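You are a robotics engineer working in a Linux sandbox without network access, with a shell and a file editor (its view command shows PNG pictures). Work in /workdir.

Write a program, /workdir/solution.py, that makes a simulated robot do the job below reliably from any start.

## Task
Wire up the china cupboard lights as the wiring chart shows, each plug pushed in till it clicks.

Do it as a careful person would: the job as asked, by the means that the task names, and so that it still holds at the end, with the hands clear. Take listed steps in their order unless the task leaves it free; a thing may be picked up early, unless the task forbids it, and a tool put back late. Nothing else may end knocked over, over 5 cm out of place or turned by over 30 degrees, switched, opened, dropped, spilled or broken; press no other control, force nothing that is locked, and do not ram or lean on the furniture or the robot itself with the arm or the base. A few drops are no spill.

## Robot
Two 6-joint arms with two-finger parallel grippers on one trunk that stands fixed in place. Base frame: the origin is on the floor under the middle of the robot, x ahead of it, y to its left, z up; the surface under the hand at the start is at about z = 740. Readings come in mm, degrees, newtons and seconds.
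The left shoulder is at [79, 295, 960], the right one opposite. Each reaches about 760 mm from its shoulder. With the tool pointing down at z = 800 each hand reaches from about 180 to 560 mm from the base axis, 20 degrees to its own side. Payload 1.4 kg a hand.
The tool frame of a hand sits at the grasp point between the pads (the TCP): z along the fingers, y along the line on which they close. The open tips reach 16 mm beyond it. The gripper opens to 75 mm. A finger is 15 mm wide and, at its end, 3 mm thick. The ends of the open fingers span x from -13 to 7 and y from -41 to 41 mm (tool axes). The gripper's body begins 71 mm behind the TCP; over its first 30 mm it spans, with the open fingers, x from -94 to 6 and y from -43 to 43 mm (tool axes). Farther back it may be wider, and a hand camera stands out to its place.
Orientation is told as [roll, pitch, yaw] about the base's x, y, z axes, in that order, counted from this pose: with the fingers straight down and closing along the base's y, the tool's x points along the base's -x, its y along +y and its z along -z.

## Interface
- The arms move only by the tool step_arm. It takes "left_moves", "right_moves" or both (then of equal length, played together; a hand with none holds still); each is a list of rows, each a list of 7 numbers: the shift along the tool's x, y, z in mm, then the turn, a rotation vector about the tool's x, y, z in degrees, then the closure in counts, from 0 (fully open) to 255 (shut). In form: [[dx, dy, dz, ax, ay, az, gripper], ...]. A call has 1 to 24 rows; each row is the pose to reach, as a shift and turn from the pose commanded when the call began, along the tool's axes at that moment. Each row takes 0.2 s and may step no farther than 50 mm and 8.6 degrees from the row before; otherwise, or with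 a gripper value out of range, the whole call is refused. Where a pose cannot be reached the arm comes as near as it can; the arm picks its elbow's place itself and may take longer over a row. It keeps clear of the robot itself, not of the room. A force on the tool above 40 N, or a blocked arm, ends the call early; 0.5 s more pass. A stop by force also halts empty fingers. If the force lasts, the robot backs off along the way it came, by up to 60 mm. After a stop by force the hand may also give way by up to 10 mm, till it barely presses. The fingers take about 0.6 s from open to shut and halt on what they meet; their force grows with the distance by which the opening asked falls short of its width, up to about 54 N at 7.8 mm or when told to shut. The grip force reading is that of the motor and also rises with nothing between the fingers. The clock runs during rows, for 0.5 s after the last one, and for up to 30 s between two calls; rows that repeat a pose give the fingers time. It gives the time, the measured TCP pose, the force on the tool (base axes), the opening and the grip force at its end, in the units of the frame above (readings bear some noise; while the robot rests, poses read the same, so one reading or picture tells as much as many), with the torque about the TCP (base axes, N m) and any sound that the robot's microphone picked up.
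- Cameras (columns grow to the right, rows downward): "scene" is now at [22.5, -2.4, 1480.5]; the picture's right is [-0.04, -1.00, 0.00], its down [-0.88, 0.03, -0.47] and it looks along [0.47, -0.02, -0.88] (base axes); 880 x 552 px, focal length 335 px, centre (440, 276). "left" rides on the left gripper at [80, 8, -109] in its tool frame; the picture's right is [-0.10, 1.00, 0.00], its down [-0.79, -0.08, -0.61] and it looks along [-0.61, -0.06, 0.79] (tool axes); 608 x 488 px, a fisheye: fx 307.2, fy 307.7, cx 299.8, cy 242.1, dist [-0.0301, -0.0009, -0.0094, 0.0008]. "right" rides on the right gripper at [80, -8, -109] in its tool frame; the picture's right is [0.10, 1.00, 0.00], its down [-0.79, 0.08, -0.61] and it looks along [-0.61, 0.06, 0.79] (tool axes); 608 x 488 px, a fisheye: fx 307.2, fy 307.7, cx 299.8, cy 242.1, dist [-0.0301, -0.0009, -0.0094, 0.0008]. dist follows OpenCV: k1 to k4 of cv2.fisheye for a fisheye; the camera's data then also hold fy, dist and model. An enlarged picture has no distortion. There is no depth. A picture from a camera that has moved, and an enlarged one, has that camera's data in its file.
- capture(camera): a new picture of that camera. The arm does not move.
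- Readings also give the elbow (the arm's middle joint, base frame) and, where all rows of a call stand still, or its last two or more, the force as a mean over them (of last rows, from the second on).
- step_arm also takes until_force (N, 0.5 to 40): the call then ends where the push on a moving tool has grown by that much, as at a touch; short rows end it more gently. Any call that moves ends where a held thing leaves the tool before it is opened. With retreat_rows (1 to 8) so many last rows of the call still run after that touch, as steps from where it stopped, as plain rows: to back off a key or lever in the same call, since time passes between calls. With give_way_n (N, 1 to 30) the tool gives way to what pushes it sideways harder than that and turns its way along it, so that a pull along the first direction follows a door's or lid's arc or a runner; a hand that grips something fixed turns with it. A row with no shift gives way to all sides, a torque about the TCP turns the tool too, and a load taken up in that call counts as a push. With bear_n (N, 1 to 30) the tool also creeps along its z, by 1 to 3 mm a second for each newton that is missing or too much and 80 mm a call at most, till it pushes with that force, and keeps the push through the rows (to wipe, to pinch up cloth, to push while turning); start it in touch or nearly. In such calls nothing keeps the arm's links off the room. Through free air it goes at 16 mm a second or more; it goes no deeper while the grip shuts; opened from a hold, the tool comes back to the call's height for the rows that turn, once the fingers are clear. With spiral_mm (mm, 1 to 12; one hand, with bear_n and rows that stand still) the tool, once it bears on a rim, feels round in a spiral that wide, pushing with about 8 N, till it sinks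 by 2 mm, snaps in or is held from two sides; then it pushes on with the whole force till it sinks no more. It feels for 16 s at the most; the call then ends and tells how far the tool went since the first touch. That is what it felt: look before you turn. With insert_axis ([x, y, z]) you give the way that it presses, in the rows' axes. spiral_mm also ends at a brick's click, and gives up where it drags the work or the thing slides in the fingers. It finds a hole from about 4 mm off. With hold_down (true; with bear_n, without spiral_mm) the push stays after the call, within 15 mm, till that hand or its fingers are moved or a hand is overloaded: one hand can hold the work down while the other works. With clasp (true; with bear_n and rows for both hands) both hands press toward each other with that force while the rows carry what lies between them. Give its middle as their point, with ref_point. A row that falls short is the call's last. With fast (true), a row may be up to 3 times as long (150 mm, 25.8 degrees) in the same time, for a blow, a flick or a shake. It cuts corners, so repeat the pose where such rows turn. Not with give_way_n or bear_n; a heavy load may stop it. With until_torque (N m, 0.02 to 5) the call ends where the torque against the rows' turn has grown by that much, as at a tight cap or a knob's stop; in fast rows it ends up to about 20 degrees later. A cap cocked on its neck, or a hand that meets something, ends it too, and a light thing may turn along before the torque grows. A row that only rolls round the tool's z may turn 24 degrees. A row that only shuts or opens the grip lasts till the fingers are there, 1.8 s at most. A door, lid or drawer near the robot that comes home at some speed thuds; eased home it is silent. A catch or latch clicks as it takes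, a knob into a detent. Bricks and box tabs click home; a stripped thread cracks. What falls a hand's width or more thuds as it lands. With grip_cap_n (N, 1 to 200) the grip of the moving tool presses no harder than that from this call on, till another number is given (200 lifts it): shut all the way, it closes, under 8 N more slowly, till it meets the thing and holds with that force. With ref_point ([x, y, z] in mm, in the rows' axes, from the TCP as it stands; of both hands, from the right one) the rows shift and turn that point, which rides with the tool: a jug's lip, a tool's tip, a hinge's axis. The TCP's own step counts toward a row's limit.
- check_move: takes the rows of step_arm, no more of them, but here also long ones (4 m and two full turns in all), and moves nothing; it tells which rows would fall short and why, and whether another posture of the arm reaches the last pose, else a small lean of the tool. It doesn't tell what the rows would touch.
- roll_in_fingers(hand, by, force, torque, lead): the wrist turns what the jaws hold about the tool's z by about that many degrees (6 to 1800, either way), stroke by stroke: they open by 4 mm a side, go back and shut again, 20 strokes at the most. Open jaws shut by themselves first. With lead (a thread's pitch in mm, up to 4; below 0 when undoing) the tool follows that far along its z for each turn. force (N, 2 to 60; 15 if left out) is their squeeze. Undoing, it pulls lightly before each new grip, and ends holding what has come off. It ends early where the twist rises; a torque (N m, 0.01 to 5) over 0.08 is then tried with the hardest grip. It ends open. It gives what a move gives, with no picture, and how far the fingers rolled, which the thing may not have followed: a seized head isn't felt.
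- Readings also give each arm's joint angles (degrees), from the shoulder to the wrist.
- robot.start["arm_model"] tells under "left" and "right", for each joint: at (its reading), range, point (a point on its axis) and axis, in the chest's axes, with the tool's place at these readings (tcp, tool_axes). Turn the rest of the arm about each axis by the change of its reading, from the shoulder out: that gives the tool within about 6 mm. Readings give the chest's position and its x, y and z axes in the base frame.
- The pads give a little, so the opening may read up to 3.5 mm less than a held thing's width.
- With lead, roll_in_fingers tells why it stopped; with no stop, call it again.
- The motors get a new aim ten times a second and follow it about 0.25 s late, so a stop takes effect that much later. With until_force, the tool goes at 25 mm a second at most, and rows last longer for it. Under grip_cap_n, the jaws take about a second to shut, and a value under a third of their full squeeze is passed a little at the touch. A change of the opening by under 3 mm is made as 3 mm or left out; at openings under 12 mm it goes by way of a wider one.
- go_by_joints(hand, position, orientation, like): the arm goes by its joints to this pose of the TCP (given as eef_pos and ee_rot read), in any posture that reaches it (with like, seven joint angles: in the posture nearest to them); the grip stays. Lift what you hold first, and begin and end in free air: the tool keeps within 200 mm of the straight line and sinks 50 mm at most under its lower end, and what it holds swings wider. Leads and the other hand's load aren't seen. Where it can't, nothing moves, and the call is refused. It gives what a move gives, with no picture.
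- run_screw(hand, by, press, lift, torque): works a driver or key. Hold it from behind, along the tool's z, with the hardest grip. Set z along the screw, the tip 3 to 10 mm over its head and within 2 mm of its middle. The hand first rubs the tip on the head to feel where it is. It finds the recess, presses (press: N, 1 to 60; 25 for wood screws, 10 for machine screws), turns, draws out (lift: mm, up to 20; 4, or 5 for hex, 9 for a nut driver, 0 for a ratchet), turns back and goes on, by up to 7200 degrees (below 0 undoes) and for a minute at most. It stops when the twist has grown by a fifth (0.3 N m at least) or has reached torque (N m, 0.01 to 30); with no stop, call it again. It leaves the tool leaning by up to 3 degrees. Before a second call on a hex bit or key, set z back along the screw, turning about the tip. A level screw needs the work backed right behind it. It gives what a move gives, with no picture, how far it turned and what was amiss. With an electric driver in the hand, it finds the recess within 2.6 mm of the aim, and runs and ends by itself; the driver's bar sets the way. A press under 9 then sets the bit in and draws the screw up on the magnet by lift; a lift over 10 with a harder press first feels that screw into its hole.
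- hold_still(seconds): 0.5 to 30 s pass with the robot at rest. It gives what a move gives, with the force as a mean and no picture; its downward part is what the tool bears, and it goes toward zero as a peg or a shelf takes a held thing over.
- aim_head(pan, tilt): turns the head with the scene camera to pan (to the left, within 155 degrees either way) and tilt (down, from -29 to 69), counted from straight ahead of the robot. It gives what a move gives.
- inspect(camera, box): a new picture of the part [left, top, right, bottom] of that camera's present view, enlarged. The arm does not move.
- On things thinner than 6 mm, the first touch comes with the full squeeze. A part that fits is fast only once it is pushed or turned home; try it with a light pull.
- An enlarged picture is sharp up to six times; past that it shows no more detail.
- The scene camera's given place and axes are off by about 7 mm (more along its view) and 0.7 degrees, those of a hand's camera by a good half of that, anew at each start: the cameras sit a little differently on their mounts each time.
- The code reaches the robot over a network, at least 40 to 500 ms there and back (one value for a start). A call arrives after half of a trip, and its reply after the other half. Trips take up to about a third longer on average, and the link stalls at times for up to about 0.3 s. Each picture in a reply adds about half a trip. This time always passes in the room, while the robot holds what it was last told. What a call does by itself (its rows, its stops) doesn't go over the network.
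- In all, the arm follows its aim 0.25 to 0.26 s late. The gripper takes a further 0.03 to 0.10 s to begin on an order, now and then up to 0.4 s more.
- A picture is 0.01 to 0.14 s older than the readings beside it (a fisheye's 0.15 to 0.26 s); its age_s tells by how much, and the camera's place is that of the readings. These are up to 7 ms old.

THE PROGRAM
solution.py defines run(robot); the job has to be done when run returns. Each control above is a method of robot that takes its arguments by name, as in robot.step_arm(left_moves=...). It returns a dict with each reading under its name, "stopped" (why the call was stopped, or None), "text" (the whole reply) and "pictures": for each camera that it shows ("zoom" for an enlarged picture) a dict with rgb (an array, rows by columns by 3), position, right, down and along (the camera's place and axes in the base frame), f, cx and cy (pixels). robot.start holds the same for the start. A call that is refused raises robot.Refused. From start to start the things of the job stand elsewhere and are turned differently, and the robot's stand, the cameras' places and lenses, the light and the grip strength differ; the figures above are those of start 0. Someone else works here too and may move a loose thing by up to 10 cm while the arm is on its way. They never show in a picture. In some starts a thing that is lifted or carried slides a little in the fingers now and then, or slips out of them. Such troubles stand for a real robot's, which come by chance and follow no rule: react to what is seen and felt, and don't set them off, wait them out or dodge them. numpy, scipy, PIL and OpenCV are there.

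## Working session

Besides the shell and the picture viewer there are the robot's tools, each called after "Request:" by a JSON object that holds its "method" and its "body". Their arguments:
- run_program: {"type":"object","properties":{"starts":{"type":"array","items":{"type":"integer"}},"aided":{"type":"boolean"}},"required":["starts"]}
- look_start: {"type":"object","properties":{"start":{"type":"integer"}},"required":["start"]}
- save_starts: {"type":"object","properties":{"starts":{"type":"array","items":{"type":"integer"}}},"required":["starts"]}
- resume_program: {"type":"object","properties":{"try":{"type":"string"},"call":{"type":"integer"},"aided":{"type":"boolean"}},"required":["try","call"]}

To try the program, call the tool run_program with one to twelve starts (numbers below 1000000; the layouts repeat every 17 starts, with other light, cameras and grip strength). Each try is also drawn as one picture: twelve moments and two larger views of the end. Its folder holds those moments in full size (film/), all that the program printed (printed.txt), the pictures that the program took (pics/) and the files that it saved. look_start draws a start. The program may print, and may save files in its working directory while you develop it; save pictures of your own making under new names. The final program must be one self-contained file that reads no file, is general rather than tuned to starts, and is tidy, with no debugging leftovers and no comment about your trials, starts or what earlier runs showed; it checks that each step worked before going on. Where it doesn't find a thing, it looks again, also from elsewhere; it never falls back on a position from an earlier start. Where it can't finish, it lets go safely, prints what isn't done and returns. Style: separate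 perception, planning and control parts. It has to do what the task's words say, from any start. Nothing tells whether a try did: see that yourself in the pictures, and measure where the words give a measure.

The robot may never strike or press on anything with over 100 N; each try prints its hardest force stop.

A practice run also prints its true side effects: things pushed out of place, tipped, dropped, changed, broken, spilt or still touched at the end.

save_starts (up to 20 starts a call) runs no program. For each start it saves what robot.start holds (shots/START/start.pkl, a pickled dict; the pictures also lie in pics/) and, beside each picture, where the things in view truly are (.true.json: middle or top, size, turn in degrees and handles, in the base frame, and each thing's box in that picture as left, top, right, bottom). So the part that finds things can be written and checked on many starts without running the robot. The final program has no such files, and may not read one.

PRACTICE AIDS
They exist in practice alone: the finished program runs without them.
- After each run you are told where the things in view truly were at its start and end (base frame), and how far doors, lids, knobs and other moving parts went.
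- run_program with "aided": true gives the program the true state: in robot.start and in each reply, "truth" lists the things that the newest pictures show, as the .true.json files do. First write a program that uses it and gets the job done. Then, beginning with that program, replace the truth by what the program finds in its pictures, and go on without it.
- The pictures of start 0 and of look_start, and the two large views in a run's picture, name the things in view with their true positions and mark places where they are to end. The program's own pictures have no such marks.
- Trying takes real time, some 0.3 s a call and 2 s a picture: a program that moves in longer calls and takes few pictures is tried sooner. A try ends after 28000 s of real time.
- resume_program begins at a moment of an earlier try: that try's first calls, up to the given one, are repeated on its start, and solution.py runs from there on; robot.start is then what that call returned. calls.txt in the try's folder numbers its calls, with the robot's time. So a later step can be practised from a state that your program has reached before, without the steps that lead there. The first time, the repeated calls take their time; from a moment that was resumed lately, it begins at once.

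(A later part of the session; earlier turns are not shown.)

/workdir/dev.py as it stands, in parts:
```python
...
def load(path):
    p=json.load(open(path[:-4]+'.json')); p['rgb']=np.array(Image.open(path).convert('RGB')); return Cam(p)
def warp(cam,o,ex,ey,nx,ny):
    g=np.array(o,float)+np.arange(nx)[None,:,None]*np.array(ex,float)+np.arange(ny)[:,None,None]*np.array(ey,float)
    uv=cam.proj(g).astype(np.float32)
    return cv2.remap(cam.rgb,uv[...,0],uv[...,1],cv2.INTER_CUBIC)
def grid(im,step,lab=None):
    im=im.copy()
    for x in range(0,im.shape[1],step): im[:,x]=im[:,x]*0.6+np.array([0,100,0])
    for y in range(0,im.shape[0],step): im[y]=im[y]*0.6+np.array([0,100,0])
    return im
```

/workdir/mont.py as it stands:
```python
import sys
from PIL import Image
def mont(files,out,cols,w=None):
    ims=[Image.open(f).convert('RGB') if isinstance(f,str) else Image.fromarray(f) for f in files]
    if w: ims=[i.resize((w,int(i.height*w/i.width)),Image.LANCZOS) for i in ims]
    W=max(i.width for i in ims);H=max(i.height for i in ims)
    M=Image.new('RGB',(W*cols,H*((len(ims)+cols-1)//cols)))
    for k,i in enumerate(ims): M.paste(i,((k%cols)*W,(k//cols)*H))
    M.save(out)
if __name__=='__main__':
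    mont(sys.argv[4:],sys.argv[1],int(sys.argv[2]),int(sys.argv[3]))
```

View /workdir/tmp/a.png

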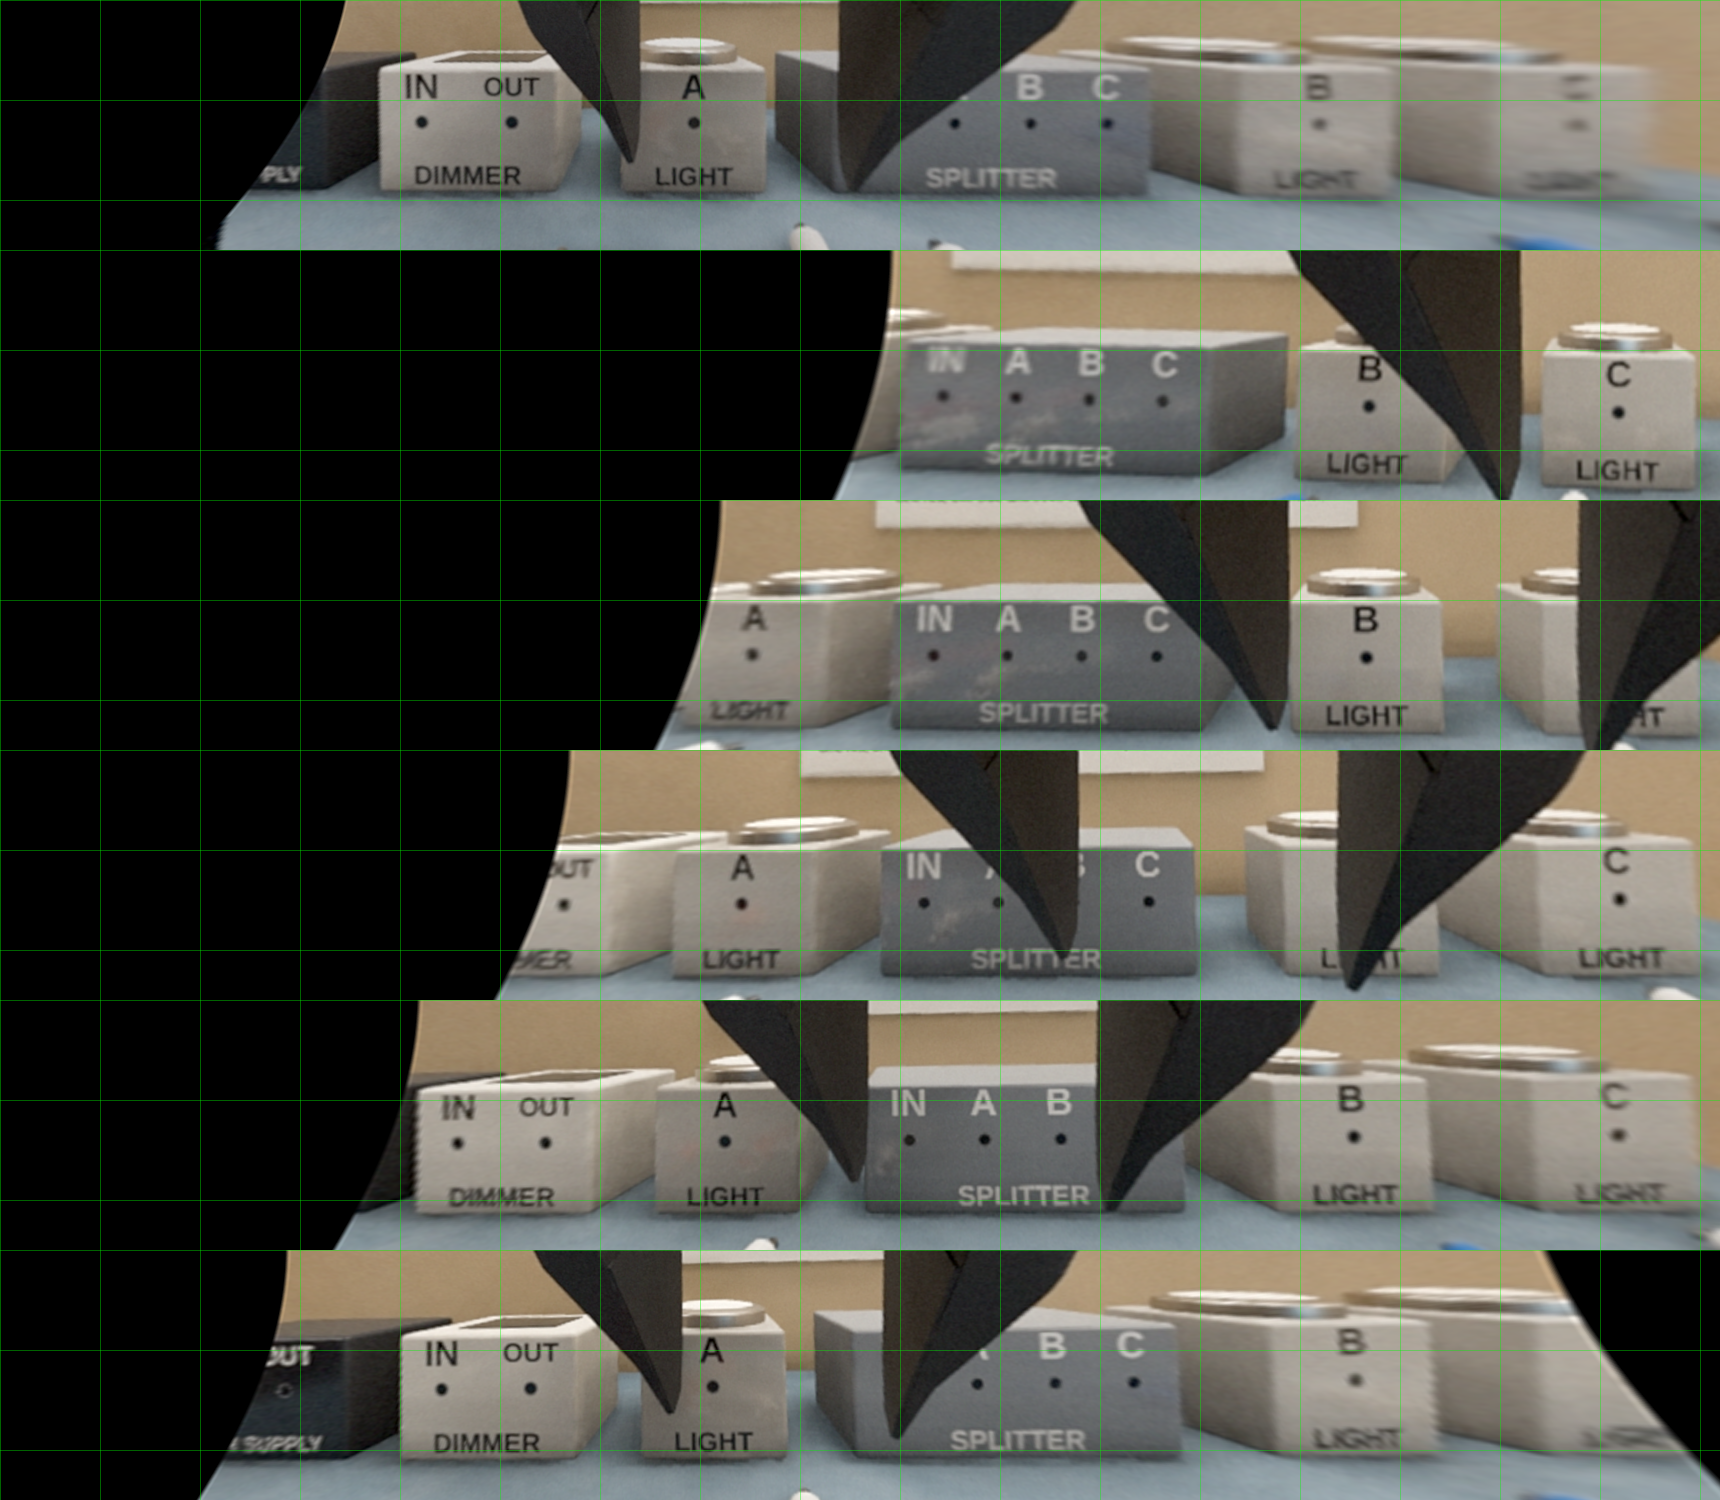

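```bash
cd /workdir && cat > solution.py <<'EOF'
import numpy as np, pickle, time
from scipy.spatial.transform import Rotation as Rot
R0=np.diag([-1.,1,-1])
def rot(rpy): return Rot.from_euler('xyz',rpy,degrees=True).as_matrix()@R0
class Arm:
    def __init__(s,robot,side):
        s.robot,s.side=robot,side; s.read(robot.start); s.cp,s.cR=s.p,s.R; s.grip=0
    def read(s,r):
        s.r=r; s.p=np.array(r[s.side+'_eef_pos']); s.R=rot(r[s.side+'_ee_rot']); s.F=np.array(r[s.side+'_contact_force'])
    def go(s,p,R=None,step=30,grip=None,hold=0,tag='',**kw):
        R=s.cR if R is None else R
        if grip is not None: s.grip=grip
        d=s.cR.T@(np.array(p)-s.cp); w=Rot.from_matrix(s.cR.T@R).as_rotvec(degrees=True)
        n=int(max(1,np.ceil(np.linalg.norm(d)/step),np.ceil(np.linalg.norm(w)/6)))
        rows=[[*map(float,d*k/n),*map(float,w*k/n),s.grip] for k in list(range(1,n+1))+[n]*hold]
        r=s.robot.step_arm(**{s.side+'_moves':rows},**kw); s.read(r)
        s.cp,s.cR=np.array(p,float),R
        print(tag,'cmd',np.round(s.cp,1),'err',np.round(s.p-s.cp,1),np.round(Rot.from_matrix(s.R@s.cR.T).as_rotvec(degrees=True),1),'F',s.F,'w',r[s.side+'_gripper_width'],r[s.side+'_finger_force'],r['stopped'] or '',[l for l in r['text'].split('\n') if 'sound' in l or 'hear' in l] or '')
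        if r['stopped']: s.cp,s.cR=s.p,s.R
        return r
def run(robot):
    A=Arm(robot,'left')
    def pics():
        robot.capture(camera='left'); r=robot.inspect(camera='left',box=[235,190,345,300])
        print([ (t['centre'],t['yaw'],t['tilt']) for t in r['truth'] if t['name']=='white plug' and abs(t['centre'][1]-A.p[1])<25])
    yaw=9
    R=rot([0,-30,yaw]); f=np.array([np.cos(np.radians(yaw)),np.sin(np.radians(yaw)),0])
    P=np.array([381,273,746.5])-f*8
    A.go(P+[0,0,60]-f*10,R,grip=130); pics()
    A.go(P+[0,0,25],R); pics()
    for z in range(20,3,-2): A.go(P+[0,0,z],tag='down')
    pics()
    A.go(P+[0,0,9]); A.go(A.cp,grip=255,hold=5,tag='shut'); pics()
    A.go(A.cp+[0,0,45],step=10); pics()
    A.go([440,73,800],rot([0,-30,0]),step=20); pics()
    A.go([465,73,790],step=10); pics()
    for ax in (1,2,0):
        for d in (1,1,1,1,-1,-1,-1,-1,-1,-1,1,1):
            v=np.zeros(3); v[ax]=d; A.go(A.cp+v,tag='fine%d'%ax)
    pics()
    robot.capture(camera='scene')
EOF
```

```text
(no output)
```

Request:
{"method": "run_program", "body": {"starts": [4], "aided": true}}

```text
start 4: the program ran to its end; ended at 73 s after 69 calls; force stops 0; side effects: cl lead b is still touched; picture: runs/006_start4/film.png
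truly, at the start (base frame, mm): red lead middle [374.0, 127.0, 744.0]; red plug middle [460.0, 134.0, 746.0], turned -102.0 degrees; red plug middle [450.0, 84.0, 747.0], turned -104.0 degrees; blue lead middle [388.0, -229.0, 742.0]; blue plug middle [473.0, -243.0, 746.0], turned -116.0 degrees; blue plug middle [452.0, -288.0, 746.0], turned -116.0 degrees; white lead middle [296.0, 284.0, 742.0]; white plug middle [373.0, 322.0, 746.0], turned -81.0 degrees; white plug middle [381.0, 273.0, 746.0], turned -81.0 degrees; white lead middle [390.0, 25.0, 742.0]; white plug middle [475.0, 34.0, 746.0], turned -100.0 degrees; white plug middle [466.0, -14.0, 746.0], turned -101.0 degrees; white lead middle [397.0, -371.0, 742.0]; white plug middle [484.0, -366.0, 746.0], turned -104.0 degrees; white plug middle [472.0, -414.0, 746.0], turned -103.0 degrees
truly, at the end (base frame, mm): red lead middle [374.0, 127.0, 744.0]; red plug middle [460.0, 134.0, 746.0], turned -102.0 degrees; red plug middle [450.0, 84.0, 747.0], turned -104.0 degrees; blue lead middle [388.0, -229.0, 742.0]; blue plug middle [473.0, -243.0, 746.0], turned -116.0 degrees; blue plug middle [452.0, -288.0, 746.0], turned -116.0 degrees; white lead middle [358.0, 120.0, 752.0]; white plug middle [378.0, 260.0, 747.0], turned -11.0 degrees; white plug middle [471.0, 78.0, 775.0], turned -89.0 degrees; white lead middle [390.0, 25.0, 742.0]; white plug middle [475.0, 34.0, 746.0], turned -100.0 degrees; white plug middle [466.0, -14.0, 746.0], turned -101.0 degrees; white lead middle [397.0, -371.0, 742.0]; white plug middle [484.0, -366.0, 746.0], turned -104.0 degrees; white plug middle [472.0, -414.0, 746.0], turned -103.0 degrees
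 -0.1 -0.2] [ 0.  -0.2  0. ] F [0.6 1.3 1.1] w 11.3 56.8  
fine1 cmd [465.  73. 790.] err [ 0.3 -0.1  0.2] [ 0.  -0.2  0.2] F [-1.7  0.3  0.5] w 11.3 56.9  
fine2 cmd [465.  73. 791.] err [ 0.3  0.1 -0.6] [ 0.  -0.2  0.2] F [ 0.3 -0.7 -0.4] w 11.3 56.6  
fine2 cmd [465.  73. 792.] err [-0.2 -0.5 -1.7] [ 0.  -0.2  0.1] F [-1.   0.6 -1.5] w 11.3 56.9  
fine2 cmd [465.  73. 793.] err [-0.1  0.7 -3. ] [0.1 0.  0.1] F [-0.1 -0.1 -1.6] w 11.3 56.7  
fine2 cmd [465.  73. 794.] err [-0.3  1.1 -3.7] [0.1 0.  0.2] F [-0.3 -1.  -2. ] w 11.3 57.2  
fine2 cmd [465.  73. 793.] err [-0.3  0.7 -2.7] [0.1 0.  0.1] F [ 0.7 -0.2  0.1] w 11.3 57.2  
fine2 cmd [465.  73. 792.] err [-0.3  0.6 -1.9] [0.1 0.  0.1] F [-3.4  1.5  1. ] w 11.3 57.1  
fine2 cmd [465.  73. 791.] err [-0.5  0.2 -0.6] [ 0.1 -0.1  0.2] F [-2.8  1.1  0.7] w 11.3 56.9  
fine2 cmd [465.  73. 790.] err [0.2 0.8 0.2] [ 0.1 -0.1  0.3] F [-3.6  1.1  0.1] w 11.3 56.9  
fine2 cmd [465.  73. 789.] err [0.5 0.8 1.5] [ 0.  -0.2  0.2] F [-2.   0.9 -0.3] w 11.3 56.9  
fine2 cmd [465.  73. 788.] err [0.5 0.9 1.2] [ 0.1 -0.1  0.3] F [-1.8  1.6  0.9] w 11.3 57.1  
fine2 cmd [465.  73. 789.] err [0.1 0.  0.6] [ 0.1 -0.1  0.2] F [ 0.1 -0.2  0.3] w 11.3 56.0  
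fine2 cmd [465.  73. 790.] err [ 0.1  0.4 -0.3] [0.1 0.  0.1] F [-0.4  0.6 -1.1] w 11.3 57.0  
fine0 cmd [466.  73. 790.] err [-0.9  0.4 -0.3] [0.1 0.  0.1] F [-0.8 -0.3  0.3] w 11.3 56.9  
fine0 cmd [467.  73. 790.] err [-0.7 -0.7  0.5] [ 0.  -0.2  0.1] F [-2.4  1.8 -0.1] w 11.3 57.4  
fine0 cmd [468.  73. 790.] err [-1.2  0.4  0.5] [ 0.1 -0.2  0.3] F [-0.4  0.2 -0.6] w 11.3 56.7  
fine0 cmd [469.  73. 790.] err [-0.3 -0.3  1.3] [ 0.  -0.2  0.2] F [-1.1  0.2 -0.1] w 11.3 57.1  
fine0 cmd [468.  73. 790.] err [ 0.6 -0.5  1.4] [ 0.  -0.3  0.2] F [-0.4  0.4 -1. ] w 11.3 56.8  
fine0 cmd [467.  73. 790.] err [ 1.6 -0.5  1.7] [ 0.  -0.3  0.2] F [ 1.8 -1.  -0.8] w 11.3 57.4  
fine0 cmd [466.  73. 790.] err [ 0.9 -0.5  0.2] [ 0.2 -0.   0.1] F [0.  0.8 0.2] w 11.3 57.0  
fine0 cmd [465.  73. 790.] err [ 0.9  0.5 -0.7] [0.3 0.1 0.1] F [ 2.2 -2.5 -1.5] w 11.3 56.5  
fine0 cmd [464.  73. 790.] err [-0.1  0.6 -2.3] [0.3 0.3 0.1] F [1.6 0.5 0.1] w 11.3 57.3  
fine0 cmd [463.  73. 790.] err [ 0.4  0.6 -2.1] [ 0.3  0.3 -0. ] F [ 0.7 -0.3 -0.2] w 11.3 57.1  
fine0 cmd [464.  73. 790.] err [-0.6  0.7 -2.1] [ 0.3  0.3 -0. ] F [ 0.2 -0.3 -0.4] w 11.3 57.2  
fine0 cmd [465.  73. 790.] err [-1.4  1.  -2.3] [0.3 0.3 0.1] F [-0.5  1.1 -0.5] w 11.3 57.3  
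[([471.0, 78.0, 775.0], -89.0, 89)]
```

```bash
cd /workdir/runs/006_start4 && head -40 printed.txt && ls pics/*.png | tr '\n' ' ' && python3 ../../mont.py /workdir/tmp/a.png 4 450 $(ls pics/*zoom.png | head -8) $(ls pics/*left.png | sed -n '2p;5p;8p') $(ls pics/*scene.png | tail -1)
```

```text
 cmd [363.2 270.2 806.5] err [ 2.7 -0.7  1. ] [-0.4 -0.4 -0.1] F [-0.6 -0.4  0.7] w 37.0 0.0  
[([381.0, 273.0, 746.0], -81.0, 90)]
 cmd [373.1 271.7 771.5] err [ 0.5 -2.8  0.6] [-0.4 -0.2 -0.1] F [ 0.3 -0.1  1.4] w 37.0 0.2  
[([381.0, 273.0, 746.0], -81.0, 90)]
down cmd [373.1 271.7 766.5] err [-0.1 -1.7  1.4] [-0.3 -0.1  0.1] F [-0.2  0.   1.2] w 37.0 0.1  
down cmd [373.1 271.7 764.5] err [ 0.4 -2.   0.7] [-0.4 -0.2  0. ] F [-0.1  0.   0.3] w 37.0 0.1  
down cmd [373.1 271.7 762.5] err [ 0.1 -0.2  1.2] [-0.3 -0.2  0.2] F [-0.2 -0.1  1.5] w 37.0 0.1  
down cmd [373.1 271.7 760.5] err [ 0.  -0.6  1.8] [-0.3 -0.2  0.1] F [-0.5  0.1  0.9] w 37.0 0.0  
down cmd [373.1 271.7 758.5] err [ 0.4 -0.1  1.4] [-0.2 -0.1  0.1] F [0.4 0.4 0.8] w 37.0 0.0  
down cmd [373.1 271.7 756.5] err [ 0.4 -0.9  1.2] [-0.2 -0.2  0. ] F [-2.2  0.9  4.3] w 37.0 0.1  
down cmd [373.1 271.7 754.5] err [ 0.5 -0.4  3.2] [-0.3 -0.3  0.1] F [-2.8  0.1  5.9] w 37.0 0.0  
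down cmd [373.1 271.7 752.5] err [ 0.5 -0.5  5.1] [-0.3 -0.3  0.1] F [-3.1 -1.1  6.7] w 37.0 0.0  
down cmd [373.1 271.7 750.5] err [0.4 0.1 6.8] [-0.2 -0.2  0.1] F [-4.5 -1.3 10.6] w 37.0 0.0  
[([381.0, 273.0, 746.0], -81.0, 90)]
 cmd [373.1 271.7 755.5] err [0.4 0.2 2.1] [-0.2 -0.2  0.1] F [-2.6 -1.   5.9] w 37.0 0.0  
shut cmd [373.1 271.7 755.5] err [0.5 0.8 2.2] [-0.1 -0.2  0.2] F [-0.3  0.5  1.2] w 11.3 56.7  
[([381.0, 274.0, 747.0], -80.0, 90)]
 cmd [373.1 271.7 800.5] err [-2.5 -0.1 -2. ] [0.1 0.3 0.1] F [ 1.4 -0.1 -1.6] w 11.3 57.3  
[([377.0, 274.0, 787.0], -80.0, 89)]
 cmd [440.  73. 800.] err [-2.4  1.8  0.3] [-0.2 -0.2 -0.1] F [-2.2  1.6  0. ] w 11.3 57.5  
[([445.0, 79.0, 788.0], -89.0, 90)]
 cmd [465.  73. 790.] err [-1.2  1.6  0.9] [-0.1 -0.4  0.2] F [-2.   0.5 -0.3] w 11.3 57.2  
[([471.0, 77.0, 779.0], -89.0, 90)]
fine1 cmd [465.  74. 790.] err [-1.1  0.6  1.1] [-0.1 -0.4  0.2] F [-1.2  1.2  0. ] w 11.3 57.2  
fine1 cmd [465.  75. 790.] err [-0.4  0.3  1.2] [-0.1 -0.4  0.2] F [-1.1 -0.1  0.1] w 11.3 57.0  
fine1 cmd [465.  76. 790.] err [-0.3 -0.3  1.5] [-0.1 -0.4  0.2] F [ 1.9 -1.7 -0.7] w 11.3 57.7  
fine1 cmd [465.  77. 790.] err [-0.3 -1.   1. ] [ 0.  -0.3  0.3] F [-0.8 -0.6  0.3] w 11.3 57.3  
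fine1 cmd [465.  76. 790.] err [-0.5 -0.6  1. ] [ 0.  -0.3  0.3] F [ 0.5  0.1 -0.3] w 11.3 57.2  
fine1 cmd [465.  75. 790.] err [-0.7  0.   1. ] [ 0.  -0.3  0.2] F [-0.7  0.9  0.5] w 11.3 56.7  
fine1 cmd [465.  74. 790.] err [-1.5  0.1  0.6] [ 0.1 -0.2  0.2] F [-1.5  1.7 -0.3] w 11.3 56.8  
fine1 cmd [465.  73. 790.] err [-0.3  0.9  0.4] [ 0.  -0.3  0.1] F [-0.8  1.3  0.6] w 11.3 57.1  
fine1 cmd [465.  72. 790.] err [-0.2  1.9  0.5] [ 0.  -0.3  0.1] F [-0.9  1.1 -0.1] w 11.3 56.8  
fine1 cmd [465.  71. 790.] err [0.2 1.7 0.3] [ 0.  -0.2  0.2] F [-1.2  1.1 -1.6] w 11.3 56.9  
fine1 cmd [465.  72. 790.] err [-0.5 -0.1 -0.2] [ 0.  -0.2  0. ] F [0.6 1.3 1.1] w 11.3 56.8  
fine1 cmd [465.  73. 790.] err [ 0.3 -0.1  0.2] [ 0.  -0.2  0.2] F [-1.7  0.3  0.5] w 11.3 56.9  
fine2 cmd [465.  73. 791.] err [ 0.3  0.1 -0.6] [ 0.  -0.2  0.2] F [ 0.3 -0.7 -0.4] w 11.3 56.6  
fine2 cmd [465.  73. 792.] err [-0.2 -0.5 -1.7] [ 0.  -0.2  0.1] F [-1.   0.6 -1.5] w 11.3 56.9  
fine2 cmd [465.  73. 793.] err [-0.1  0.7 -3. ] [0.1 0.  0.1] F [-0.1 -0.1 -1.6] w 11.3 56.7  
fine2 cmd [465.  73. 794.] err [-0.3  1.1 -3.7] [0.1 0.  0.2] F [-0.3 -1.  -2. ] w 11.3 57.2  
fine2 cmd [465.  73. 793.] err [-0.3  0.7 -2.7] [0.1 0.  0.1] F [ 0.7 -0.2  0.1] w 11.3 57.2  
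pics/000_left.png pics/000_right.png pics/000_scene.png pics/002_left.png pics/003_zoom.png pics/005_left.png pics/007_zoom.png pics/019_left.png pics/020_zoom.png pics/023_left.png pics/024_zoom.png pics/027_left.png pics/028_zoom.png pics/031_left.png pics/032_zoom.png pics/034_left.png pics/035_zoom.png pics/079_left.png pics/080_zoom.png pics/082_scene.png 
```

View /workdir/tmp/a.png

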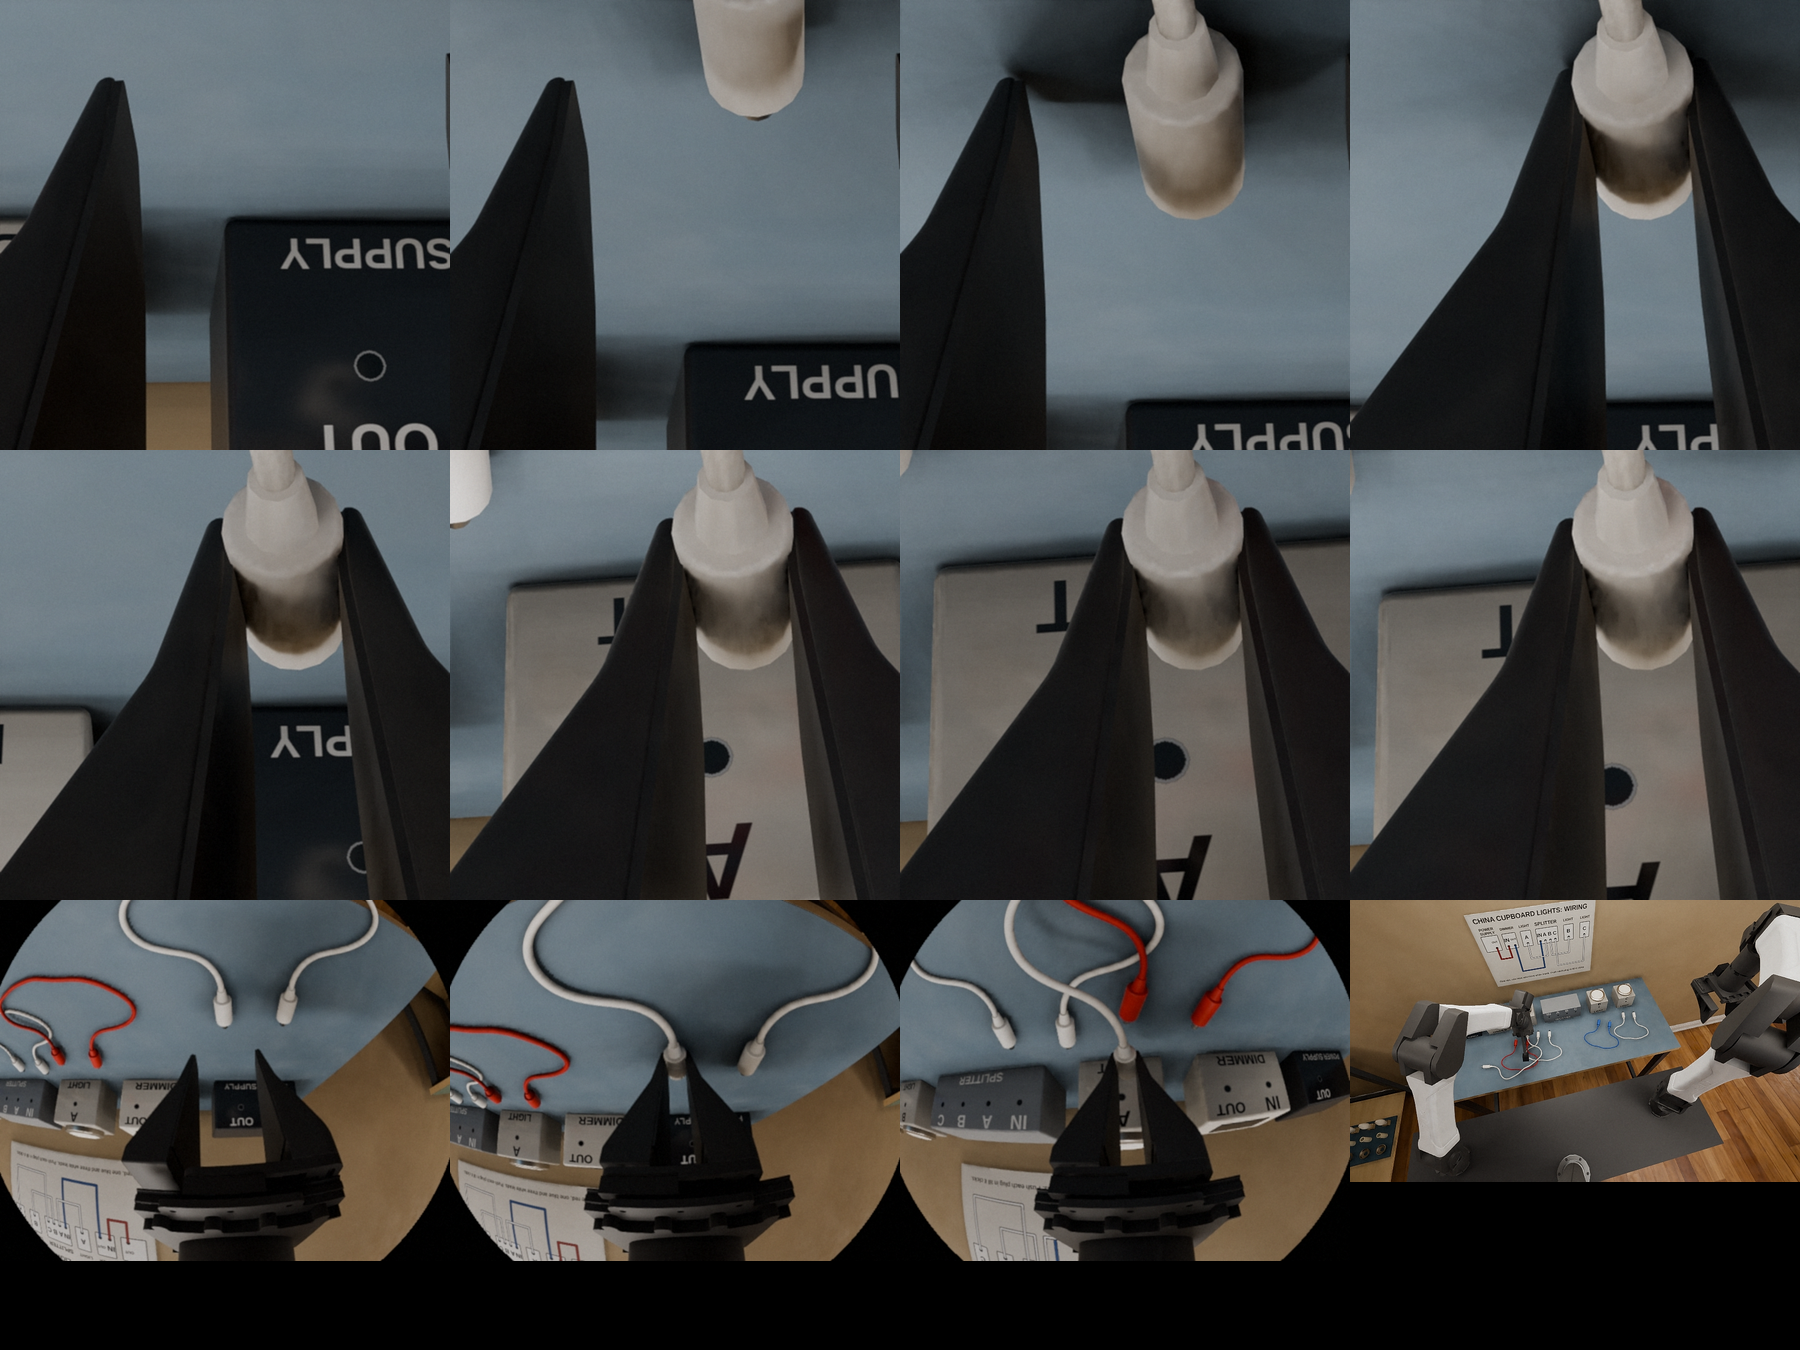

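```bash
cd /workdir && python3 -c "
from dev import *
rows=[]
for n,y0 in [('001',420),('002',260),('003',30),('004',-190)]:
    c=load(f'runs/004_start4/pics/{n}_zoom.png')
    c.rgb=(255*(c.rgb/255.)**0.7).astype(np.uint8)
    a=warp(c,[517,y0,820],[0,-.25,0],[0,0,-.25],960,360)
    rows.append(grid(a,40))
from PIL import ImageFont, ImageDraw
im=Image.new('RGB',(1920,90),'white'); ImageDraw.Draw(im).text((10,5),'POWER SUPPLY DIMMER IN OUT A B C LIGHT SPLITTER',font=ImageFont.load_default(64),fill='black',stroke_width=2)
Image.fromarray(np.vstack([np.hstack(rows[:2]),np.hstack(rows[2:]),np.array(im)])).save('tmp/a.png')
"
```

```text
(no output)
```

View /workdir/tmp/a.png

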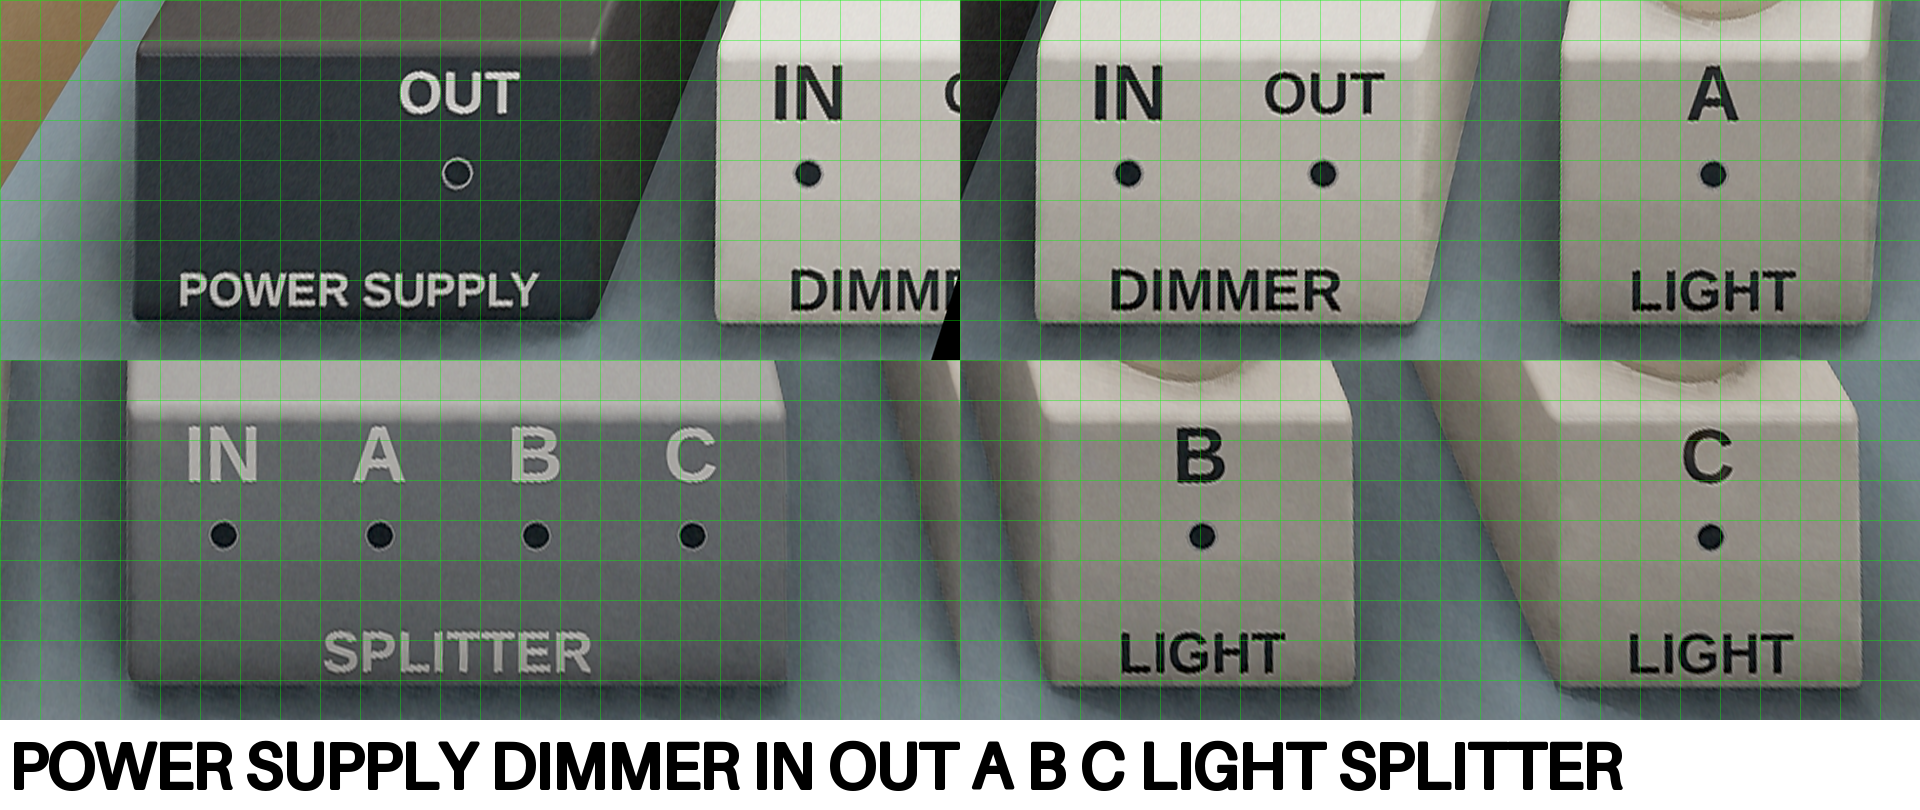

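```bash
cd /workdir && cat > t_font.py <<'EOF'
from dev import *
from PIL import ImageFont, ImageDraw
def word(text,w,h,px,stroke,space):
    font=ImageFont.load_default(100)
    im=Image.new('L',(130*len(text)+40,160)); d=ImageDraw.Draw(im); x=20
    for ch in text:
        d.text((x,20),ch,font=font,fill=255,stroke_width=stroke); x+=font.getlength(ch)+space
    a=np.array(im.crop(im.getbbox()),np.float32)/255
    a=cv2.resize(a,(round(w/px),round(h/px)),interpolation=cv2.INTER_AREA)
    return cv2.GaussianBlur(np.pad(a,6),(0,0),1.2)
ims={}
for n,y0 in [('001',420),('002',260),('003',30),('004',-190)]:
    c=load(f'runs/004_start4/pics/{n}_zoom.png')
    ims[n]=cv2.GaussianBlur(warp(c,[517,y0,820],[0,-.25,0],[0,0,-.25],960,360).astype(np.float32).mean(2),(0,0),1),y0
for n,t,w,h,sg in [('001','OUT',30,10.6,1),('001','POWER',42.5,8.6,1),('001','SUPPLY',44,8.6,1),('002','IN',17.3,13.6,-1),('002','DIMMER',57.5,10.3,-1),('002','A',13,13.6,-1),('002','LIGHT',41,10.4,-1),('003','SPLITTER',66.8,10.4,1),('003','B',12.3,13.6,1),('003','C',12.8,13.8,1)]:
    im,y0=ims[n]; res=[]
    for stroke in (2,3,4):
        for space in (2,5,8,11):
          for sw in (0.97,0.985,1,1.015):
           for sh in (0.97,1,1.03):
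            T=word(t,w*sw,h*sh,.25,stroke,space)*sg
            r=cv2.matchTemplate(im,T,cv2.TM_CCOEFF_NORMED); i=np.unravel_index(r.argmax(),r.shape)
            res.append((round(float(r.max()),3),stroke,space,round(w*sw,1),round(h*sh,1),float(y0-.25*(i[1]+T.shape[1]/2-.5)),float(820-.25*(i[0]+T.shape[0]/2-.5))))
    res.sort(reverse=True); print(t,res[0],[r for r in res if r[1:3]==(3,8)][0])
EOF
python3 t_font.py
```

```text
OUT (0.973, 3, 2, 30.4, 10.6, 305.125, 797.125) (0.947, 3, 8, 30, 10.9, 304.875, 796.875)
POWER (0.923, 4, 5, 41.2, 8.9, 354.25, 747.75) (0.905, 3, 8, 41.2, 8.9, 354.25, 747.75)
SUPPLY (0.915, 3, 2, 44.7, 8.6, 306.75, 747.625) (0.892, 3, 8, 44, 8.9, 306.875, 747.75)
IN (0.976, 3, 2, 16.8, 13.6, 218.0, 796.875) (0.894, 3, 8, 16.8, 13.6, 218.25, 796.875)
DIMMER (0.826, 3, 2, 55.8, 10.6, 194.25, 747.625) (0.804, 3, 8, 55.8, 10.6, 194.5, 747.625)
A (0.927, 2, 11, 13.2, 14.0, 71.75, 796.375) (0.917, 3, 8, 13, 14.0, 71.875, 796.625)
LIGHT (0.92, 3, 5, 41, 10.4, 71.375, 747.375) (0.908, 3, 8, 41, 10.4, 71.375, 747.375)
SPLITTER (0.878, 3, 2, 65.8, 10.4, -84.25, 747.125) (0.834, 3, 8, 64.8, 10.4, -84.0, 747.125)
B (0.954, 2, 11, 12.1, 13.6, -103.875, 796.375) (0.938, 3, 8, 12.1, 14.0, -103.875, 796.375)
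C (0.932, 2, 11, 12.6, 13.4, -142.625, 796.375) (0.928, 3, 8, 12.8, 13.4, -142.75, 796.375)
```

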